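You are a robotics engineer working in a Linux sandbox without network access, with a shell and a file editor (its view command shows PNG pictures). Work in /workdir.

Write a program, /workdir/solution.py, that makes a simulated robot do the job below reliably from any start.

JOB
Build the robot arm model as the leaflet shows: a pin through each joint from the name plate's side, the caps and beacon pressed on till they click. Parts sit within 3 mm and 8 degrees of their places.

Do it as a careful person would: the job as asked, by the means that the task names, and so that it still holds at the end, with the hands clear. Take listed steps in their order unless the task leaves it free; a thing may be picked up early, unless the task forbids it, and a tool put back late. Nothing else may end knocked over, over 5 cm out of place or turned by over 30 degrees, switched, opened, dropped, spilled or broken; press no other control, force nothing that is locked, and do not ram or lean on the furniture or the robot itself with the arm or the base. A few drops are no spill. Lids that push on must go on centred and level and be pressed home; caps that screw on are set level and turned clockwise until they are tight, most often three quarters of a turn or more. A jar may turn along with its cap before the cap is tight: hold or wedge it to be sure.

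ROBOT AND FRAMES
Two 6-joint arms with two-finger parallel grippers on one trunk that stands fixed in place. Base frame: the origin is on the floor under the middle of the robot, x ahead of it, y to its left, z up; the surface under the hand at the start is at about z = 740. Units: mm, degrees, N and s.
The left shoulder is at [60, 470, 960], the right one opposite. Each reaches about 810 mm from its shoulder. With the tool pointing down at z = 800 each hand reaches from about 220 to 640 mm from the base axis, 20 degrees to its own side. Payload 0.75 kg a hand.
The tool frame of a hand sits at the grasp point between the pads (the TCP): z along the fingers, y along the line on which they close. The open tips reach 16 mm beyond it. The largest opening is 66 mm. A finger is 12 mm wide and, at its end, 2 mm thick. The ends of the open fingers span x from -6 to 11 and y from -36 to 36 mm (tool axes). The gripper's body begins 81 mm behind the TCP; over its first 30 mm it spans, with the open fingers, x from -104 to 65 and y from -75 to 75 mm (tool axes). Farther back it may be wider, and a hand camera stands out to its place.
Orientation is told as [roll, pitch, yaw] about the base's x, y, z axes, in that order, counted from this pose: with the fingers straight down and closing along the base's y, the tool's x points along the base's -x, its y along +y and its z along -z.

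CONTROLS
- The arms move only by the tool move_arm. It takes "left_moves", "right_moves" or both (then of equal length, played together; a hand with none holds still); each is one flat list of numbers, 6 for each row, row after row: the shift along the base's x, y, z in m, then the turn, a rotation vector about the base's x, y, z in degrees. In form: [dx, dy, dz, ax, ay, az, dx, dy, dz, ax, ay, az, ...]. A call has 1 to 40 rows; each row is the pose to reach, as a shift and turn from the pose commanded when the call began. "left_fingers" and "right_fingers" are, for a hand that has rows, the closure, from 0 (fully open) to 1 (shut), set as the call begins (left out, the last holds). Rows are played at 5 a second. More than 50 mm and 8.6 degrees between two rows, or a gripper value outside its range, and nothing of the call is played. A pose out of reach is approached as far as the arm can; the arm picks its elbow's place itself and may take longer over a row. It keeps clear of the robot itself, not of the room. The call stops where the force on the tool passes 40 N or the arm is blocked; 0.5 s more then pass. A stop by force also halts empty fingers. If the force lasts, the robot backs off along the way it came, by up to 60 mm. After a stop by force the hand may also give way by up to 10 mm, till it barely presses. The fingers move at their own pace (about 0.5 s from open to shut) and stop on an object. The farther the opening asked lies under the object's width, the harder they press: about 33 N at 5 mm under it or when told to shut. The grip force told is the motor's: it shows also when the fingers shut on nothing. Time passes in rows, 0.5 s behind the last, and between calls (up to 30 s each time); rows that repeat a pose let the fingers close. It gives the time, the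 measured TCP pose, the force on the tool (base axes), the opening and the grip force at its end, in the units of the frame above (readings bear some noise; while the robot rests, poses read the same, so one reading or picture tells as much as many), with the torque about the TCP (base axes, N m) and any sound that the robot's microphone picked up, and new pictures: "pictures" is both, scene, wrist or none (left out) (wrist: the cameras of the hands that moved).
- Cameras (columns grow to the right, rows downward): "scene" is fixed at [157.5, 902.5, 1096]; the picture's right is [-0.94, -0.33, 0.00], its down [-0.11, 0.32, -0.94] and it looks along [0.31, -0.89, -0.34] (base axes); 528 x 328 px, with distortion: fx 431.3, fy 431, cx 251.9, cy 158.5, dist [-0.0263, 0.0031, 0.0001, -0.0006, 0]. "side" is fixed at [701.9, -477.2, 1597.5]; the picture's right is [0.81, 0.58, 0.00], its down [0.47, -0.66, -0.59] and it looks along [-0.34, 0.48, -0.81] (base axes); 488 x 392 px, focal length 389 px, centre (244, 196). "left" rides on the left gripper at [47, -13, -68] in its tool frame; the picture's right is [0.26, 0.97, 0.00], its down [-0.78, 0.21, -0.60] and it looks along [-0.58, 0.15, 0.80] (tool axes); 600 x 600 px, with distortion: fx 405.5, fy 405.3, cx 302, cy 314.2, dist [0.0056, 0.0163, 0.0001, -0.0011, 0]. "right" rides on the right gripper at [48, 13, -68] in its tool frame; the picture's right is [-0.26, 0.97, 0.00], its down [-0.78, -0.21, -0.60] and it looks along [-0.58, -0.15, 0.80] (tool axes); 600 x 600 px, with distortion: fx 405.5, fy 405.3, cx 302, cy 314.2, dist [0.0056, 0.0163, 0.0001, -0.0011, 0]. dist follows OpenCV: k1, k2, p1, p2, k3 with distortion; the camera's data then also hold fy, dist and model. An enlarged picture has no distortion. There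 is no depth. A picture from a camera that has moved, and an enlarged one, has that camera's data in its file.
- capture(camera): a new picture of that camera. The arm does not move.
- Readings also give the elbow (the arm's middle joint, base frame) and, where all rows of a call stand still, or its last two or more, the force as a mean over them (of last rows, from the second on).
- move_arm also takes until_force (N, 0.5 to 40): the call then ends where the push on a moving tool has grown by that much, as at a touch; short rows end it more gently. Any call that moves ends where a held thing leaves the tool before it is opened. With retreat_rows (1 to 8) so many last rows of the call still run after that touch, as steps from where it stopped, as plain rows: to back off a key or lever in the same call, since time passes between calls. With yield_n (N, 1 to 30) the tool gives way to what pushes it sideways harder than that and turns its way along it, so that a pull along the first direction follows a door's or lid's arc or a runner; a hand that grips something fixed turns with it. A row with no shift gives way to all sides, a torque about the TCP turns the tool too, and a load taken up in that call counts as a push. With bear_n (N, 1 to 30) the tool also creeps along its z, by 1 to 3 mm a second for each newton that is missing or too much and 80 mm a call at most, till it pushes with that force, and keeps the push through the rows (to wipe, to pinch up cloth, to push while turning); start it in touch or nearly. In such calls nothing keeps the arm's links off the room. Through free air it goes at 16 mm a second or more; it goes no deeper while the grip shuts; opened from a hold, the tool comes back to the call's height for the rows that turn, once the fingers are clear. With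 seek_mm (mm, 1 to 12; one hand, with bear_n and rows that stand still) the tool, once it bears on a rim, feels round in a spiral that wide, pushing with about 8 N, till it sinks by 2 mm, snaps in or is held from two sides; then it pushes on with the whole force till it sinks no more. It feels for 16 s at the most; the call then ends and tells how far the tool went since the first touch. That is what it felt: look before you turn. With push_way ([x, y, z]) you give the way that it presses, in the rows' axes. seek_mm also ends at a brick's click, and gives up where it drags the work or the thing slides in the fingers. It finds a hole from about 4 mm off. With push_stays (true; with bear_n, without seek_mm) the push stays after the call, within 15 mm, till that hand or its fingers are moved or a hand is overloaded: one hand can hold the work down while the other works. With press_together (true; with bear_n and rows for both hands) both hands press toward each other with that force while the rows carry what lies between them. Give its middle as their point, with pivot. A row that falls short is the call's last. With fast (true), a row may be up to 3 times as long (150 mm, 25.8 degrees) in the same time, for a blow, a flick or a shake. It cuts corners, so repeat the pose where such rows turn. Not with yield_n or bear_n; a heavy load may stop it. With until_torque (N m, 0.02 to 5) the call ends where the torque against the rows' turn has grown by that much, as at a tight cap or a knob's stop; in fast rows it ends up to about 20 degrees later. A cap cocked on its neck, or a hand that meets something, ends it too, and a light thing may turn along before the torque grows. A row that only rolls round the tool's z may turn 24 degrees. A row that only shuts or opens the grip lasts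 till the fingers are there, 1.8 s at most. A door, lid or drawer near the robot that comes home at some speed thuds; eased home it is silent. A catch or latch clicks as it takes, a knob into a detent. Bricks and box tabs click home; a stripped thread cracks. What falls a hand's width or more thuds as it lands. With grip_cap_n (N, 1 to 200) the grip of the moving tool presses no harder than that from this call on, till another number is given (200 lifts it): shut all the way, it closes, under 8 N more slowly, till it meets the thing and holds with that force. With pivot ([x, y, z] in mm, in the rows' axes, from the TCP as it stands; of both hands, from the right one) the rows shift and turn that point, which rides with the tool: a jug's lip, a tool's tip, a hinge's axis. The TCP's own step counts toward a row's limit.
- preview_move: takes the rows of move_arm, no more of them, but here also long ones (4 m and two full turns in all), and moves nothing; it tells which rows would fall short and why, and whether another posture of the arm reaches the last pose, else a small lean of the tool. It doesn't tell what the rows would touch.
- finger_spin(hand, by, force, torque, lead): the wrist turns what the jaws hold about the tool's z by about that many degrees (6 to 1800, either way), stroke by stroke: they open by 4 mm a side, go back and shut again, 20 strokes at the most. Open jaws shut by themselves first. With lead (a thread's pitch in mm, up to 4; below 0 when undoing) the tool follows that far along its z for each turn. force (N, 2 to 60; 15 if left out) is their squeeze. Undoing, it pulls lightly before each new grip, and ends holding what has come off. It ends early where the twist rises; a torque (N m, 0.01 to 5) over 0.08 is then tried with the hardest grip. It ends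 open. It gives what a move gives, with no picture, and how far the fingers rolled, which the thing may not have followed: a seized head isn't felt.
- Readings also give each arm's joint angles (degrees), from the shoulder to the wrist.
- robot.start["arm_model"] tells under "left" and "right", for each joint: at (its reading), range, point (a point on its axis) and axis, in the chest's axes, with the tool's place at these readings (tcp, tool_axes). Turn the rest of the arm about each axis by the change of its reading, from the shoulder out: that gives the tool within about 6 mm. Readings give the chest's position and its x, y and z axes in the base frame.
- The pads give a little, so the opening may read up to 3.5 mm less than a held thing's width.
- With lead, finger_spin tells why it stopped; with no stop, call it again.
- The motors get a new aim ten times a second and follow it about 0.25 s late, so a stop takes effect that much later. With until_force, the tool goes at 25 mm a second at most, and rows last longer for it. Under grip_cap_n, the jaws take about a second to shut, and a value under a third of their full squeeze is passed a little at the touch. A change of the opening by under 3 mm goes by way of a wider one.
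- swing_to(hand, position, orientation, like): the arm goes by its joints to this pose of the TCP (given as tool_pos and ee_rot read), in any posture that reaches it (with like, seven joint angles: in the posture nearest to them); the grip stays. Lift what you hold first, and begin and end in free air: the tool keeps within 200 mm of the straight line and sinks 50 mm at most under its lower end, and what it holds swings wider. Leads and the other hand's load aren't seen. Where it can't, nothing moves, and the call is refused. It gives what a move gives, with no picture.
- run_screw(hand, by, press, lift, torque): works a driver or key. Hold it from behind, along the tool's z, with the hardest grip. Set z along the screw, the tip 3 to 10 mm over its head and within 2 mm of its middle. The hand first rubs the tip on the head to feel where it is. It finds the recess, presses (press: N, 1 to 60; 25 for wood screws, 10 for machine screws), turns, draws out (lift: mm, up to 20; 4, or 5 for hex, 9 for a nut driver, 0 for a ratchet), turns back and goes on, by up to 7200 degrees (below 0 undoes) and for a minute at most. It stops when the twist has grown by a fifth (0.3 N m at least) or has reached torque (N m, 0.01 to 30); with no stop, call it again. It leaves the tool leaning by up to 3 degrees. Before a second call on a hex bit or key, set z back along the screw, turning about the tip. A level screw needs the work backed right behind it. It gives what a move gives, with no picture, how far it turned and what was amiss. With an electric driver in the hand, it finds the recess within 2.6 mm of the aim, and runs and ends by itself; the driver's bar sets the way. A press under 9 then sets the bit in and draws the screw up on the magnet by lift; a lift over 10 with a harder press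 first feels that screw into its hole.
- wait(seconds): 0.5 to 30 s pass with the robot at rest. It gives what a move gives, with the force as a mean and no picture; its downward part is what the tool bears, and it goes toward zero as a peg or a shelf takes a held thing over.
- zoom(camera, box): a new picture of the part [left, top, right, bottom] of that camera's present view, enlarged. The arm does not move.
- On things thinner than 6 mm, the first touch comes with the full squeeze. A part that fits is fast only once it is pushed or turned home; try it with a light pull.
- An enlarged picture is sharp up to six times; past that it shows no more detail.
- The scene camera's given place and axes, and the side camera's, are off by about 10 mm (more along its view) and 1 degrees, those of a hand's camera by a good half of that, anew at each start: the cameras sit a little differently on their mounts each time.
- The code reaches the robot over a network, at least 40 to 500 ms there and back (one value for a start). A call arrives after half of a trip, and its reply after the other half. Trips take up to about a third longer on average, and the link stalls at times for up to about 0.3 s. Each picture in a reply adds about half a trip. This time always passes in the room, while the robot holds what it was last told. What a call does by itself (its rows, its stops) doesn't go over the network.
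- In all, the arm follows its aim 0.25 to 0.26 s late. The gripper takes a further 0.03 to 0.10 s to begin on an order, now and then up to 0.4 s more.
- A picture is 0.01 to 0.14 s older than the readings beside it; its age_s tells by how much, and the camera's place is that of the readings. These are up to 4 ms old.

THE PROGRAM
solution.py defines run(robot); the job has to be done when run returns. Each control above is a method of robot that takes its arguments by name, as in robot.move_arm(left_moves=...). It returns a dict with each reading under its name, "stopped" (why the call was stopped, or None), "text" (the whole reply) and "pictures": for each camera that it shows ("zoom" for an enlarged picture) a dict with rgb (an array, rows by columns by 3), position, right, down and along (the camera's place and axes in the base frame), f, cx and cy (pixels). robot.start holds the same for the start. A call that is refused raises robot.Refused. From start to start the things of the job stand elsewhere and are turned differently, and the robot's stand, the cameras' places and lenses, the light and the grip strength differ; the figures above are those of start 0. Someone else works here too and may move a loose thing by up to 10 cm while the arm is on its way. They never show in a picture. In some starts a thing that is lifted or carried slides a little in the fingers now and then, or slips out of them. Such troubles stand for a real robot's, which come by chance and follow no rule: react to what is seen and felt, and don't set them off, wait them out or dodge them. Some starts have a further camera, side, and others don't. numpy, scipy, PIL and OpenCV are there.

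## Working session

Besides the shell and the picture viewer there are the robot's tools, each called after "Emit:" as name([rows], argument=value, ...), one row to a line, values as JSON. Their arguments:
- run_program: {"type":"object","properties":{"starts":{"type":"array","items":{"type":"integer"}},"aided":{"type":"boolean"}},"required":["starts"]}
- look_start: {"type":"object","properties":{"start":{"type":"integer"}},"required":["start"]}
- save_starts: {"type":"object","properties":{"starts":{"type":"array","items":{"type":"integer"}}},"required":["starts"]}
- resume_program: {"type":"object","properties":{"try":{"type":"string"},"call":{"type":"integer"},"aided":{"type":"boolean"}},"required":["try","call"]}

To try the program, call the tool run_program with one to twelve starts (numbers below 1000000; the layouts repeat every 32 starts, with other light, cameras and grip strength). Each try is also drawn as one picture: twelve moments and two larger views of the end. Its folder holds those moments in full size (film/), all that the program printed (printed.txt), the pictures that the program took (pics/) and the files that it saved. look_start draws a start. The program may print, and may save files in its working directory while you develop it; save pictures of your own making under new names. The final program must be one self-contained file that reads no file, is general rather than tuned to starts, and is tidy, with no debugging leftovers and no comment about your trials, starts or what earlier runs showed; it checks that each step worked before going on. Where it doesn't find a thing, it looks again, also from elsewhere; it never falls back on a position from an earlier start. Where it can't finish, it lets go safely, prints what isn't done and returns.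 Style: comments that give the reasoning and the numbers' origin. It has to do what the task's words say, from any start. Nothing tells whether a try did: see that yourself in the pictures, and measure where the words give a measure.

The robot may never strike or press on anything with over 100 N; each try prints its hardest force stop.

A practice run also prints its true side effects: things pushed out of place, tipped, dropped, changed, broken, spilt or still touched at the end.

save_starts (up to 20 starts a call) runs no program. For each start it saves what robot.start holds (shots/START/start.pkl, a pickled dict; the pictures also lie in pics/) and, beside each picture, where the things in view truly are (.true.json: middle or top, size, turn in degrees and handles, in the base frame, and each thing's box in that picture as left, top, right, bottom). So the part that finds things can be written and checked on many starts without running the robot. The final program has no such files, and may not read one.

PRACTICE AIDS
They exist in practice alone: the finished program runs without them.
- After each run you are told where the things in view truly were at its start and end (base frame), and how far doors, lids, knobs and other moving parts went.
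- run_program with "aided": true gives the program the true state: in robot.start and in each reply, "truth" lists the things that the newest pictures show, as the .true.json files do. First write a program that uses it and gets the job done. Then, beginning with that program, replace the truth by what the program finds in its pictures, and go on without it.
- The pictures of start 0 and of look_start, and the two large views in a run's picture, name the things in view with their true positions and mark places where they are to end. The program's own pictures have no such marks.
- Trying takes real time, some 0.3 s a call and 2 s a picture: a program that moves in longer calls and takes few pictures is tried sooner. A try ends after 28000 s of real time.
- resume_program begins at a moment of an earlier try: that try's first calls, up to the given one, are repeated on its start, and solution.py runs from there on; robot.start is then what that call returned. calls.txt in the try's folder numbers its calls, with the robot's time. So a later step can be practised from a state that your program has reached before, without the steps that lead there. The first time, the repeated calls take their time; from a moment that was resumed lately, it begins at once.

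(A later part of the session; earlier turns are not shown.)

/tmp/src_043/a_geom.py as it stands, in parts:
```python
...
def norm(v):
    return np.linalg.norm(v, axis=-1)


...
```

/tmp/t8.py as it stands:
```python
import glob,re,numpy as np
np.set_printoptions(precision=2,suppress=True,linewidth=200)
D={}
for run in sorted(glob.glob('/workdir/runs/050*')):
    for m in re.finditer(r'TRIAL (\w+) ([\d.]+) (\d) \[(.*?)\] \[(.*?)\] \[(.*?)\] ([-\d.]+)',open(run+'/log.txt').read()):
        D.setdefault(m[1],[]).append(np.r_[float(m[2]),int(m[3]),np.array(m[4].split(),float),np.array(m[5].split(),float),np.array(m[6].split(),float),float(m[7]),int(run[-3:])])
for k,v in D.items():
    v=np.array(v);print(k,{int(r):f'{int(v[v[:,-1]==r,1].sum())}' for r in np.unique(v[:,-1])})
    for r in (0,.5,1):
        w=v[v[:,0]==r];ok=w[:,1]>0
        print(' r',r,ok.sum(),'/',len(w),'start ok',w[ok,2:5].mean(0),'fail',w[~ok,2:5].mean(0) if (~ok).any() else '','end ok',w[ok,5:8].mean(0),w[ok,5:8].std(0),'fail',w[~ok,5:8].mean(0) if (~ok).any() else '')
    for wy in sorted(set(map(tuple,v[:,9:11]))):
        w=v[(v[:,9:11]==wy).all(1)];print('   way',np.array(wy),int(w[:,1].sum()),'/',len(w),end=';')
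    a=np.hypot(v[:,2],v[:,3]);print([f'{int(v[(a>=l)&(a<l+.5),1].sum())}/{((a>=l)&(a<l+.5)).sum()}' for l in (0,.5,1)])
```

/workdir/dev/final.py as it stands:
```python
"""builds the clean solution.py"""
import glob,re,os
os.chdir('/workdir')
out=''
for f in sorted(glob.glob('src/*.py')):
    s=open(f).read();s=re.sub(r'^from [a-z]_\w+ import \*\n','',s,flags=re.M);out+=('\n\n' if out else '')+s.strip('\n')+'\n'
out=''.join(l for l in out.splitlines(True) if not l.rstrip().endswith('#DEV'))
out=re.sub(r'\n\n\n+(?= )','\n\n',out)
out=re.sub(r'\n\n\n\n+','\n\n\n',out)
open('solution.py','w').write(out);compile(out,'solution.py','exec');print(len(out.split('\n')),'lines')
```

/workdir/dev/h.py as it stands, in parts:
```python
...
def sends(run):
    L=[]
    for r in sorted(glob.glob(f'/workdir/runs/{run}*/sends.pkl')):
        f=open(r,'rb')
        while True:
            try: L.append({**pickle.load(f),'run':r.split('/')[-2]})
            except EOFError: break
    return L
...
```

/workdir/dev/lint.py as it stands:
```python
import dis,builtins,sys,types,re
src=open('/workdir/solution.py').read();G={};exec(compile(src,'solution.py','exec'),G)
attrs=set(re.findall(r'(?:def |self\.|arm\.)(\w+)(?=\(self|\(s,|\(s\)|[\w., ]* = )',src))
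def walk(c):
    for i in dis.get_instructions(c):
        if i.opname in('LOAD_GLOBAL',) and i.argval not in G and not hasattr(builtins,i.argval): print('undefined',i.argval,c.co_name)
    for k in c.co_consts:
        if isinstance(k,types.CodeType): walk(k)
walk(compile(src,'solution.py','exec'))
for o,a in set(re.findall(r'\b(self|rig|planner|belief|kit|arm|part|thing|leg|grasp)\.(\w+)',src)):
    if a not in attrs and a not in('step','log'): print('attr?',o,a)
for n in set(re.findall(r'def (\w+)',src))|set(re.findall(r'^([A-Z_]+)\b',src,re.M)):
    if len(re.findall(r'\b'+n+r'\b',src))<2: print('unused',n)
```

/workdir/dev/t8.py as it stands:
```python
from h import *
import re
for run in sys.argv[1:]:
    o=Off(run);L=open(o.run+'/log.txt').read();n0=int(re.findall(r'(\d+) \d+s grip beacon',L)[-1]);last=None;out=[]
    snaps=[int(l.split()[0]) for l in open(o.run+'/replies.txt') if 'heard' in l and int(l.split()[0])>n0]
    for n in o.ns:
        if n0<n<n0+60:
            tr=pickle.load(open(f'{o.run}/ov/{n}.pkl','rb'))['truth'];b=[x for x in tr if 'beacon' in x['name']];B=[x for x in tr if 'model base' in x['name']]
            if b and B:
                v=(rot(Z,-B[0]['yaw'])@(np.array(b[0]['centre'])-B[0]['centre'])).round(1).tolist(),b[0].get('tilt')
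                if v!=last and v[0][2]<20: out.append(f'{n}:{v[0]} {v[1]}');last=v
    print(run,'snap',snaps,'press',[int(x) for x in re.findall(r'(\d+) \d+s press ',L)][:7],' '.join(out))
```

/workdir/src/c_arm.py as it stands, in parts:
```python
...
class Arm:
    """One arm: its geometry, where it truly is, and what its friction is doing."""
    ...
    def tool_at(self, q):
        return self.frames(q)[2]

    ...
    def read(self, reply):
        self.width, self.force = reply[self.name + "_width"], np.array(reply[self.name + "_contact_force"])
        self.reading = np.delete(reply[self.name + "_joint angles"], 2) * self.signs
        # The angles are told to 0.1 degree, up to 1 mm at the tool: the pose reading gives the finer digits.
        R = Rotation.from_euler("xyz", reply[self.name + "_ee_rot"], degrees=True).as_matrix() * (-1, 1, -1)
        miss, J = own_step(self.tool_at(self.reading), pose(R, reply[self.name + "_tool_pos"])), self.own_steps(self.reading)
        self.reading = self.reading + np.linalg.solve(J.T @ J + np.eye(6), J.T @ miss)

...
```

```bash
cd /workdir && cat dev/wrap.py dev/s1.py; cat dev/sm; ls runs | tail -5; ls runs/050_start225 2>/dev/null
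```

```text
import pickle, time, os, traceback

np.set_printoptions(precision=1, suppress=True, linewidth=200)
class Proxy:
    def __init__(s, robot, n=0): s.r, s.n, s.t, s.truth, s.start, s.Refused, s.log = robot, n, 0, None, robot.start, robot.Refused, open('replies.txt', 'w')
    def __getattr__(s, name):
        f = getattr(s.r, name)
        def call(**k):
            s.n += 1
            r = f(**k); s.t = r.get('t') or s.t; s.truth = r.get('truth') or s.truth; s.reply = r
            print(s.n, name, {a: (b if np.isscalar(b) else len(b) // 6) for a, b in k.items()}, ' | '.join(l for l in r['text'].split('\n') if not l.startswith(('chest', 'left_elbow', 'right_elbow', 'truth')))[:1100] if name != 'zoom' else r['text'][:200].replace('\n',' ') * ('heard' in r['text'] or s.n % 200 == 28), file=s.log, flush=True)
            return r
        return call
ARMF = 'mount offsets usual white aim way trim opening way_out carried_width'.split()
class Dev(Job):
    def __init__(s, robot):
        s.px = Proxy(robot); s.out = open('log.txt', 'w'); os.makedirs('ov', exist_ok=True); os.makedirs('ck', exist_ok=True)
        if RESUME:
            now = Rig(robot); S = min((pickle.load(open(f, 'rb')) for f in RESUME), key=lambda S: sum(norm(a.reading - S['arms'][a.name][4]) for a in now.arms)); s.px.start = {**robot.start, 'pictures': S['shots']}
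        Job.__init__(s, s.px)
        if RESUME: s.load(S); s.px.n = s.n0 = S['n']
        send = s.rig.send; s.sends = open('sends.pkl', 'wb')
        def logged(arm, commands, width=None, free=True, **k):
            b, tr, a0 = arm.reading, arm.trim, arm.aim; r = send(arm, commands, width, free, **k)
            pickle.dump(dict(n=s.px.n, arm=arm.name, aim0=a0, cmds=np.array(commands), before=b, after=arm.reading, way=arm.way, trim=tr, free=free, held=arm.held and arm.held.name, offsets=arm.offsets, by=traceback.extract_stack()[-3].name + '/' + traceback.extract_stack()[-2].name), s.sends); s.sends.flush()
            return r
        s.rig.send = logged
    def say(s, *w): print(f'{s.px.n} {s.px.t:.0f}s', *[round(x, 1) if isinstance(x, (float, np.floating)) else x for x in w], file=s.out, flush=True)
    def state(s):
        A = s.rig.arms
        return dict(n=s.px.n, P=s.belief.P.copy(), things={t.name: (t.parent and t.parent.name, t.local) for t in s.kit.things + [a.jaws for a in A]},
                    arms={a.name: ({f: getattr(a, f) for f in ARMF}, a.held and a.held.name, s.belief.posture[a], a in s.parked, a.reading, a.width) for a in A},
                    shots={k: {**v, 'rgb': None} for k, v in s.px.start['pictures'].items()}, extra={k: [t.name for t in getattr(s, k)] for k in ('doubtful', 'unclicked', 'offered', 'shifted')}, placed=s.base_place, path=s.planner.base_path, rests={t.name: t.rests for t in s.kit.parts}, rng=RANDOM.bit_generator.state)
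    def load(s, S):
        N = {t.name: t for t in s.kit.things + list(s.rig.arms) + [a.jaws for a in s.rig.arms]}; s.belief.P = S['P'].astype(float)
        for n, (p, l) in S['things'].items(): N[n].parent, N[n].local = N.get(p), l
        for n, (f, h, q, pk, rd, w) in S['arms'].items():
            a = N[n]; a.__dict__.update(f); a.held = N.get(h); s.belief.posture[a] = q
            if pk: s.parked.add(a)
        for n, v in S.get('rests', {}).items(): N[n].rests = v
        for k, v in S['extra'].items(): setattr(s, k, {N[n] for n in v})
        s.base_place, s.planner.base_path, RANDOM.bit_generator.state = S['placed'], S['path'], S['rng']
        if isinstance(S['placed'], (bool, np.bool_)): s.base_place = s.kit.base.pose if S['placed'] else None
        s.offered |= {t for t in s.kit.parts if t.parent is t.mate}
        for a in s.rig.arms: a.carried_width = S['arms'][a.name][0].get('carried_width', a.width)
    def step(s, part, shaken):
        s.save(part.name + ' shaken' * shaken); s.shakes = getattr(s, 'shakes', 0) + shaken
        if s.shakes > MAXSHAKE or s.px.n - getattr(s, 'n0', 0) > MAXCALL or os.path.exists('/workdir/STOP'): raise RuntimeError('dev stop')
    def save(s, tag):
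        pickle.dump(s.state(), open(f'ck/{s.px.n}.pkl', 'wb')); s.say('CHECKPOINT', tag, f'cpu {time.process_time():.0f}')
    def picture(s, arm, round_about=None):
        S = s.state(); p = Job.picture(s, arm, round_about); shot = s.px.reply['pictures']['zoom']
        S['P'] = S['P'].astype(np.float32); S.update(arm=arm.name, shot={**shot, 'rgb': None}, truth=s.px.truth)
        pickle.dump(S, open(f'ov/{s.px.n}.pkl', 'wb'))
        return p
    def study(s, p, *wanted):
        r = Job.study(s, p, *wanted); p, sc = s.last; arm = p.arm
        s.say('   look', arm.name[0], ' '.join(f"{'*' * (t in wanted)}{''.join(w[:3] for w in t.name.split())}:{v and round(v * 100)}" for t, v in sc.items() if v is not None or t in wanted))
        s.draw(p, sc)
        while s.belief.strays: s.say('stray', *s.belief.strays.pop(0))
        return r
    def draw(s, p, things):
        im = p.rgb.copy()
        for t in things:
            if t.known and s.belief.share_shown(p, t) > 0:
                T = p.expects(t)
                u, v = np.round(p.edges(t, T, s.belief.in_the_way(p, t, T), 400)[1]).astype(int).T
                im[v, u] = im[v + 1, u] = im[v, u + 1] = (255, 0, 255)
        cv2.imwrite(f'ov/{s.px.n}.jpg', im[..., ::-1], [1, 92])
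def run(robot):
    job = Dev(robot)
    try: script(job)
    except Exception:
        job.say(traceback.format_exc()[-1500:]); print(traceback.format_exc()[-80:])
    job.save('end')
RESUME = []; MAXSHAKE = 14; MAXCALL = 2000
def script(job):
    if not RESUME: job.take_stock()
    job.build(); job.stand_clear(); job.say('DONE')
#!/bin/bash
# sm run : one block of setbacks per start
for d in $(ls -dv /workdir/runs/$1*); do echo "== ${d##*/} $(grep CHECKPOINT $d/log.txt | tail -2 | head -1 | cut -c1-60) $(grep -c DONE $d/log.txt)"; grep -E "TROUBLE|UNSEAT|Error|STUCK| aside|Trouble:" $d/log.txt | sed -E 's/ [0-9]+s / /; s/TROUBLE (the )?//' | cut -c1-70 | head -${2:-14} | tr '\n' ';'; echo; done
for d in $(ls -dv /workdir/runs/$1*); do echo -n "${d##*t} $(grep -c 'heard:.*\(snap\|click\)' $d/replies.txt)/$(grep -c 'heard:' $d/replies.txt) "; done; echo
050_start232
050_start233
050_start234
050_start236
050_start238
calls.txt
ck
film
film.png
log.txt
ov
pics
printed.txt
replies.txt
sends.pkl
solution.py
```

```bash
cd /workdir && python /tmp/t8.py; grep -n "beacon" src/b_parts.py; for r in 228:901 233:610 231:692 225:88; do d=runs/050_start${r%:*}; n=$(grep -n "^${r#*:} .*TROUBLE" $d/log.txt | head -1 | cut -d: -f1); echo "== $d"; sed -n "$((n-9)),$((n+3))p" $d/log.txt | cut -c1-210; done
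```

```text
motor {224: '5', 225: '5', 228: '6', 230: '5', 231: '5', 232: '6', 233: '5', 234: '6', 236: '6', 238: '6'}
 r 0 19 / 20 start ok [-0.38  0.06 17.25] fail [ 1.3 -0.2 15.5] end ok [ 0.39 -0.21  6.54] [0.47 0.45 0.74] fail [ 0.1  1.7 11.2]
 r 0.5 17 / 20 start ok [-0.12  0.1  16.59] fail [ 0.67 -0.07 16.  ] end ok [-0.01 -0.26  5.88] [0.88 0.43 1.09] fail [-2.03  0.37 11.13]
 r 1 19 / 20 start ok [-0.2  -0.01 16.74] fail [-0.3 -0.4 15.9] end ok [-0.35 -0.02  6.52] [0.7  0.61 1.21] fail [-2.1  1.5 11.2]
   way [-1.  1.] 20 / 20;   way [ 1. -1.] 14 / 16;   way [1. 1.] 21 / 24;['12/13', '27/29', '16/18']
counterweight {224: '11', 225: '12', 228: '12', 230: '10', 231: '12', 232: '11', 233: '10', 234: '12', 236: '12', 238: '10'}
 r 0 36 / 40 start ok [-0.47  0.25 16.23] fail [-0.15 -0.38 16.48] end ok [0.56 0.35 5.89] [0.41 0.76 1.24] fail [-0.55  0.38  7.65]
 r 0.5 39 / 40 start ok [-0.26 -0.   16.59] fail [-0.7 -0.1 15.9] end ok [0.22 0.   5.27] [0.63 0.82 1.91] fail [-0.4 -0.1  8.5]
 r 1 37 / 40 start ok [-0.51 -0.15 16.3 ] fail [-0.4   0.1  17.23] end ok [ 0.27 -0.1   5.81] [0.71 0.73 2.19] fail [-1.2   0.1   9.43]
   way [-1.  1.] 55 / 61;   way [ 1. -1.] 54 / 56;   way [1. 1.] 3 / 3;['28/30', '50/54', '29/31']
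beacon {224: '4', 225: '5', 228: '6', 230: '5', 231: '9', 232: '5', 233: '6', 234: '8', 236: '7', 238: '8'}
 r 0 18 / 39 start ok [ 0.29  0.17 13.66] fail [-0.37  0.12 14.15] end ok [-0.52 -0.07  4.65] [0.51 0.32 0.94] fail [-2.38  0.34  8.92]
 r 0.5 17 / 40 start ok [-0.15  0.09 14.38] fail [ 0.04  0.46 13.86] end ok [-0.48  0.16  4.87] [0.44 0.38 1.36] fail [-2.28  0.76  8.97]
 r 1 28 / 40 start ok [ 0.09  0.29 13.95] fail [ 0.16 -0.1  13.61] end ok [-0.11  0.13  4.53] [0.34 0.33 1.32] fail [-1.73  1.    8.97]
   way [-1. -1.] 1 / 3;   way [-1.  1.] 12 / 22;   way [ 1. -1.] 33 / 55;   way [1. 1.] 17 / 39;['8/22', '28/49', '26/47']
203:        self.beacon = drum("beacon", Shape([lathed([(10, 0), (10, 9.8)]), lamp], socket, 1), ("red", "black"), 14, 20)
204:        self.beacon.goes_on(self.base, shift(-42, -40, 14), 9)
224:        self.weight.falls = self.head.falls = self.beacon.falls = [X]
230:                      self.weight, self.head, *joints[2], *self.fingers, self.beacon, self.name_plate]   # in the leaflet's order
235:                      **{part: part for part in (*self.caps, self.beacon)}}
== runs/050_start228
894 1980s TRIAL beacon 0.0 1 [-0.5  0.1 13.9] [-0.7 -0.3  6.4] [ 1. -1.  1.] 6.3
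897 1986s    look r *bas:53 mot:71 *bea:58
898 1986s    look l *bas:53 sho:79 mot:63 *bea:54
898 1986s at [ 1.   0.6 13.9] [-0.1 -0.3 -0. ] [-0.4 -1.7  0.9]
900 1993s    look r *bas:47 mot:65 *bea:56
901 1993s    look l *bas:61 sho:76 mot:65 *bea:48
901 1993s stray beacon 24 [-6.8  4.2  2.2  6.7 11.5  1.6]
901 1993s at [-5.   5.6  6.4] [ 9.3  9.6 -0. ] [-2.7 -7.6  3.2]
901 1993s TRIAL beacon 0.5 1 [ 1.   0.6 13.9] [0.7 0.4 4.1] [-1.  1.  1.] 6.4
901 1993s TROUBLE the right arm cannot go straight there
901 1993s CHECKPOINT beacon shaken cpu 264
903 1998s locate base
906 2014s    look l fintra:76 *bas:63 sho:68 shopin:80 mot:73 shocap:81 elbcap:82 cou:65
== runs/050_start233
603 1180s at [ 0.3 -0.2  4.8] [ 0.2 -0.7  0. ] [2.8 2.9 2. ]
603 1180s TRIAL counterweight 0.0 1 [-1.  -0.8 17.3] [0.3 0.3 5.2] [-1. -1.  1.] 4.8
606 1186s    look r fintra:79 bas:56 *for:72 innfin:74 outfin:69 cub:92 *cou:53
607 1186s    look l pintra:63 *for:73 upparm:73 elbpin:80 wripin:77 shocap:91 wricap:87 *cou:50
607 1186s at [-0.5  0.2 16.5] [ 0.1 -1.4  0. ] [ -8.7 -12.1  -3.2]
609 1192s    look r fintra:79 bas:59 *for:66 innfin:71 outfin:65 cub:91 *cou:62
610 1192s    look l pintra:65 *for:71 upparm:74 elbpin:79 wripin:77 shocap:91 wricap:85 *cou:51
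610 1192s at [ 9.3  2.2 11.3] [-0.5  7.5 -0. ] [ -8.5 -10.8  -0.3]
610 1192s TRIAL counterweight 0.0 0 [-0.5  0.2 16.5] [0.7 1.5 6.9] [ 1.  1. -1.] 11.3
610 1192s TROUBLE the right arm cannot go straight there
610 1192s CHECKPOINT counterweight shaken cpu 138
612 1197s locate base
615 1204s    look l fintra:69 *bas:60 for:13 upparm:52 sho:76 innfin:77 outfin:78 shopin:73 elbpin:68 mot:78
== runs/050_start231
678 1371s at [0.  1.  1.9] [ 1.3  0.8 -0. ] [ 4.2  6.6 -1.1]
682 1379s    look r bas:78 for:89 upparm:88 sho:78 grihea:78 elbpin:75 *wripin:84 mot:56 cub:91
683 1379s    look l pintra:62 bas:72 for:83 grihea:82 *wripin:69 elbcap:96
683 1379s sits wrist pin [-0.4 -0.2  1.4  0.8 -1.5 -0. ]
683 1379s CHECKPOINT wrist cap cpu 156
683 1379s plan wrist cap [4.8] [('right', 22, 15, 6)]
686 1392s    look r pintra:75 bea:88 *wricap:85
688 1395s    look r pintra:80 *wricap:88
692 1403s grip wrist cap [ 4.7 -3.1 12.   0.4  1.2  0.3] 0.0
692 1403s TROUBLE the fingers shut to 0 mm on the wrist cap
692 1403s CHECKPOINT wrist cap shaken cpu 162
695 1408s CHECKPOINT wrist cap cpu 162
695 1408s locate wrist cap
== runs/050_start225
40 59s base way [370.8 -19.5] -100.8 []
43 82s    look l *bas:70
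45 85s    look l *bas:5
45 85s TROUBLE the base is not where it was
45 85s CHECKPOINT ring shaken cpu 18
47 89s locate base
49 92s    look l *bas:4
51 96s    look l fintra:78 *bas:3 sho:75 innfin:62 outfin:61
51 96s confirm base [327. -26. 760.] [ 0. -0.  1.] [4, 3]
88 152s TROUBLE the base is not to be found
88 152s CHECKPOINT ring shaken cpu 21
89 154s locate base
91 157s    look r *bas:4 wripin:78
```

```bash
cd /workdir && cat > /tmp/t9.py <<'EOF'
exec(open('/workdir/dev/h.py').read())
import glob
np.set_printoptions(precision=2,suppress=True,linewidth=200)
for s in sends('050_start231'):
    if 686<=s['n']<=693:
        a=Arm(s['arm'])
        print(s['n'],s['by'],len(s['cmds']),'way',s['way'][:3],'aim-read',(s['cmds'][-1]-s['after'])[:3],'moved',(s['after']-s['before'])[:3],(a.tool_at(s['after'])-a.tool_at(s['before']))[:3,3],'trim',s['trim'][:,1])
D=[]
for r in sorted(glob.glob('/workdir/runs/04[789]*')+glob.glob('/workdir/runs/050*')):
    S=list(sends(r.split('/')[-1]))
    for p,s in zip(S,S[1:]):
        if s['by'].endswith('/grip'):
            a=Arm(s['arm']);d=(a.tool_at(s['after'])-a.tool_at(s['before']))[:3,3]
            D.append((r[-3:],s['n'],s['by'],s['way'][1],d,p['by'],(p['after']-p['before'])[1],(p['cmds'][-1]-p['after'])[1],(s['cmds'][-1]-s['before'])[1]))
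print(len(D))
for by in set(d[2] for d in D):
    n=np.array([norm(d[4]) for d in D if d[2]==by]);print(by,len(n),np.percentile(n,[50,90,99,100]))
for d in D:
    if d[2]=='grip/grip' and norm(d[4])>4: print(d)
EOF
python /tmp/t9.py
```

```text
687 trace/follow 8 way [1. 1. 1.] aim-read [ 0.15 -0.45  0.14] moved [1.31 1.65 4.47] [ -6.11  11.69 -40.19] trim [-0.13  0.05]
689 trace/follow 9 way [1. 1. 1.] aim-read [ 0.29 -0.61 -0.18] moved [0.56 1.55 2.42] [ -4.51   4.31 -28.2 ] trim [-0.13  0.05]
690 trace/follow 4 way [ 1. -1. -1.] aim-read [ 0.15 -3.22 -0.29] moved [ 0.14 -0.09 -0.61] [1.81 2.6  4.09] trim [-0.13  0.04]
691 trace/follow 4 way [ 1. -1.  1.] aim-read [ 0.11 -3.06 -0.03] moved [ 0.04 -0.16  0.45] [-0.52 -0.51 -0.79] trim [-0.13  0.04]
692 grip/grip 4 way [ 1.  -0.7  0.7] aim-read [ 0.28 -2.13  0.59] moved [-0.16 -0.68 -0.73] [ 4.62  0.5  10.69] trim [-0.13  0.04]
3286
grip/grip 1020 [ 0.67  1.49  2.81 12.65]
relax/grip 30 [0.24 0.6  1.19 1.35]
back_out/grip 1138 [0.7  1.99 3.82 9.31]
let_go/grip 962 [0.94 1.96 3.67 7.06]
press_on/grip 136 [1.08 1.86 2.33 2.39]
('161', 133, 'grip/grip', np.float64(0.7), array([2.52, 1.7 , 2.7 ]), 'trace/follow', np.float64(3.7005609063391063), np.float64(-0.3101818863616117), np.float64(-0.8460166667535347))
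('165', 544, 'grip/grip', np.float64(-0.7), array([ 2.71,  1.9 , 12.2 ]), 'trace/follow', np.float64(-0.279446018395646), np.float64(-2.9537665126459416), np.float64(-2.7913166499809563))
('194', 520, 'grip/grip', np.float64(-0.7), array([ 1.63, -0.39,  3.7 ]), 'trace/follow', np.float64(-0.21080073665621057), np.float64(-3.232653398337206), np.float64(-2.617875910460235))
('219', 408, 'grip/grip', np.float64(0.7), array([ 2.43, -0.3 ,  3.49]), 'trace/follow', np.float64(5.077884446610064), np.float64(-0.7665354562037692), np.float64(-0.8285684869729906))
('223', 119, 'grip/grip', np.float64(0.7), array([2.79, 1.29, 3.1 ]), 'trace/follow', np.float64(5.427055535290158), np.float64(-0.8931931472243022), np.float64(-0.9369617051996428))
('231', 692, 'grip/grip', np.float64(-0.7), array([ 4.62,  0.5 , 10.69]), 'trace/follow', np.float64(-0.16083011270726644), np.float64(-3.0614515784275795), np.float64(-2.804284854405303))
```

```bash
cd /workdir && head -5 src/a_geom.py && python - <<'EOF'
s=open('/workdir/src/a_geom.py').read()
if not s.startswith('"""'):
    s='''"""Builds the robot arm model in the order of its leaflet.

The arms' readings are off by more than the parts' clearances, so all fine work is done by eye.  Each thing has a
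solid model that is fitted to the hand cameras' pictures, and one Kalman filter holds the poses of all things
together with the errors of the arms and cameras.  A planner picks grips, hand-overs and routes that touch nothing.
The job is a loop: take the next step toward the first part that is not yet fitted, check it, and after any
setback look again and go on from what is seen.
"""
'''+s
    open('/workdir/src/a_geom.py','w').write(s)
EOF
python dev/final.py && python dev/lint.py | grep -v attr; ls STOP 2>/dev/null; grep -n -i "start \?[0-9]\|trial\|earlier\| runs\? \|tries\|tried" solution.py
```

```text
import collections
import contextlib
import functools
import itertools
import math
2408 lines
253:# Every part goes to its seat along its own -z.  In the base's frame x runs from
859:        run = np.cumsum(np.r_[0, norm(normal) * shown])
956:    # Right fits score 0.5 to 0.9 and chance fits up to 0.25, or 0.45 when many places are tried.
1712:        The way has two corners and an end, each (x, y, heading); it is improved by random trial on a map of the table.
1750:            tried = ways[RANDOM.integers(len(ways), size=300)] + RANDOM.normal(0, spread, (300, 3, 3)) * (RANDOM.random((300, 3, 3)) < 0.5)
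1751:            ways = np.vstack([ways, tried])
2155:            if not count:   # the work is then tried where the base stands
```

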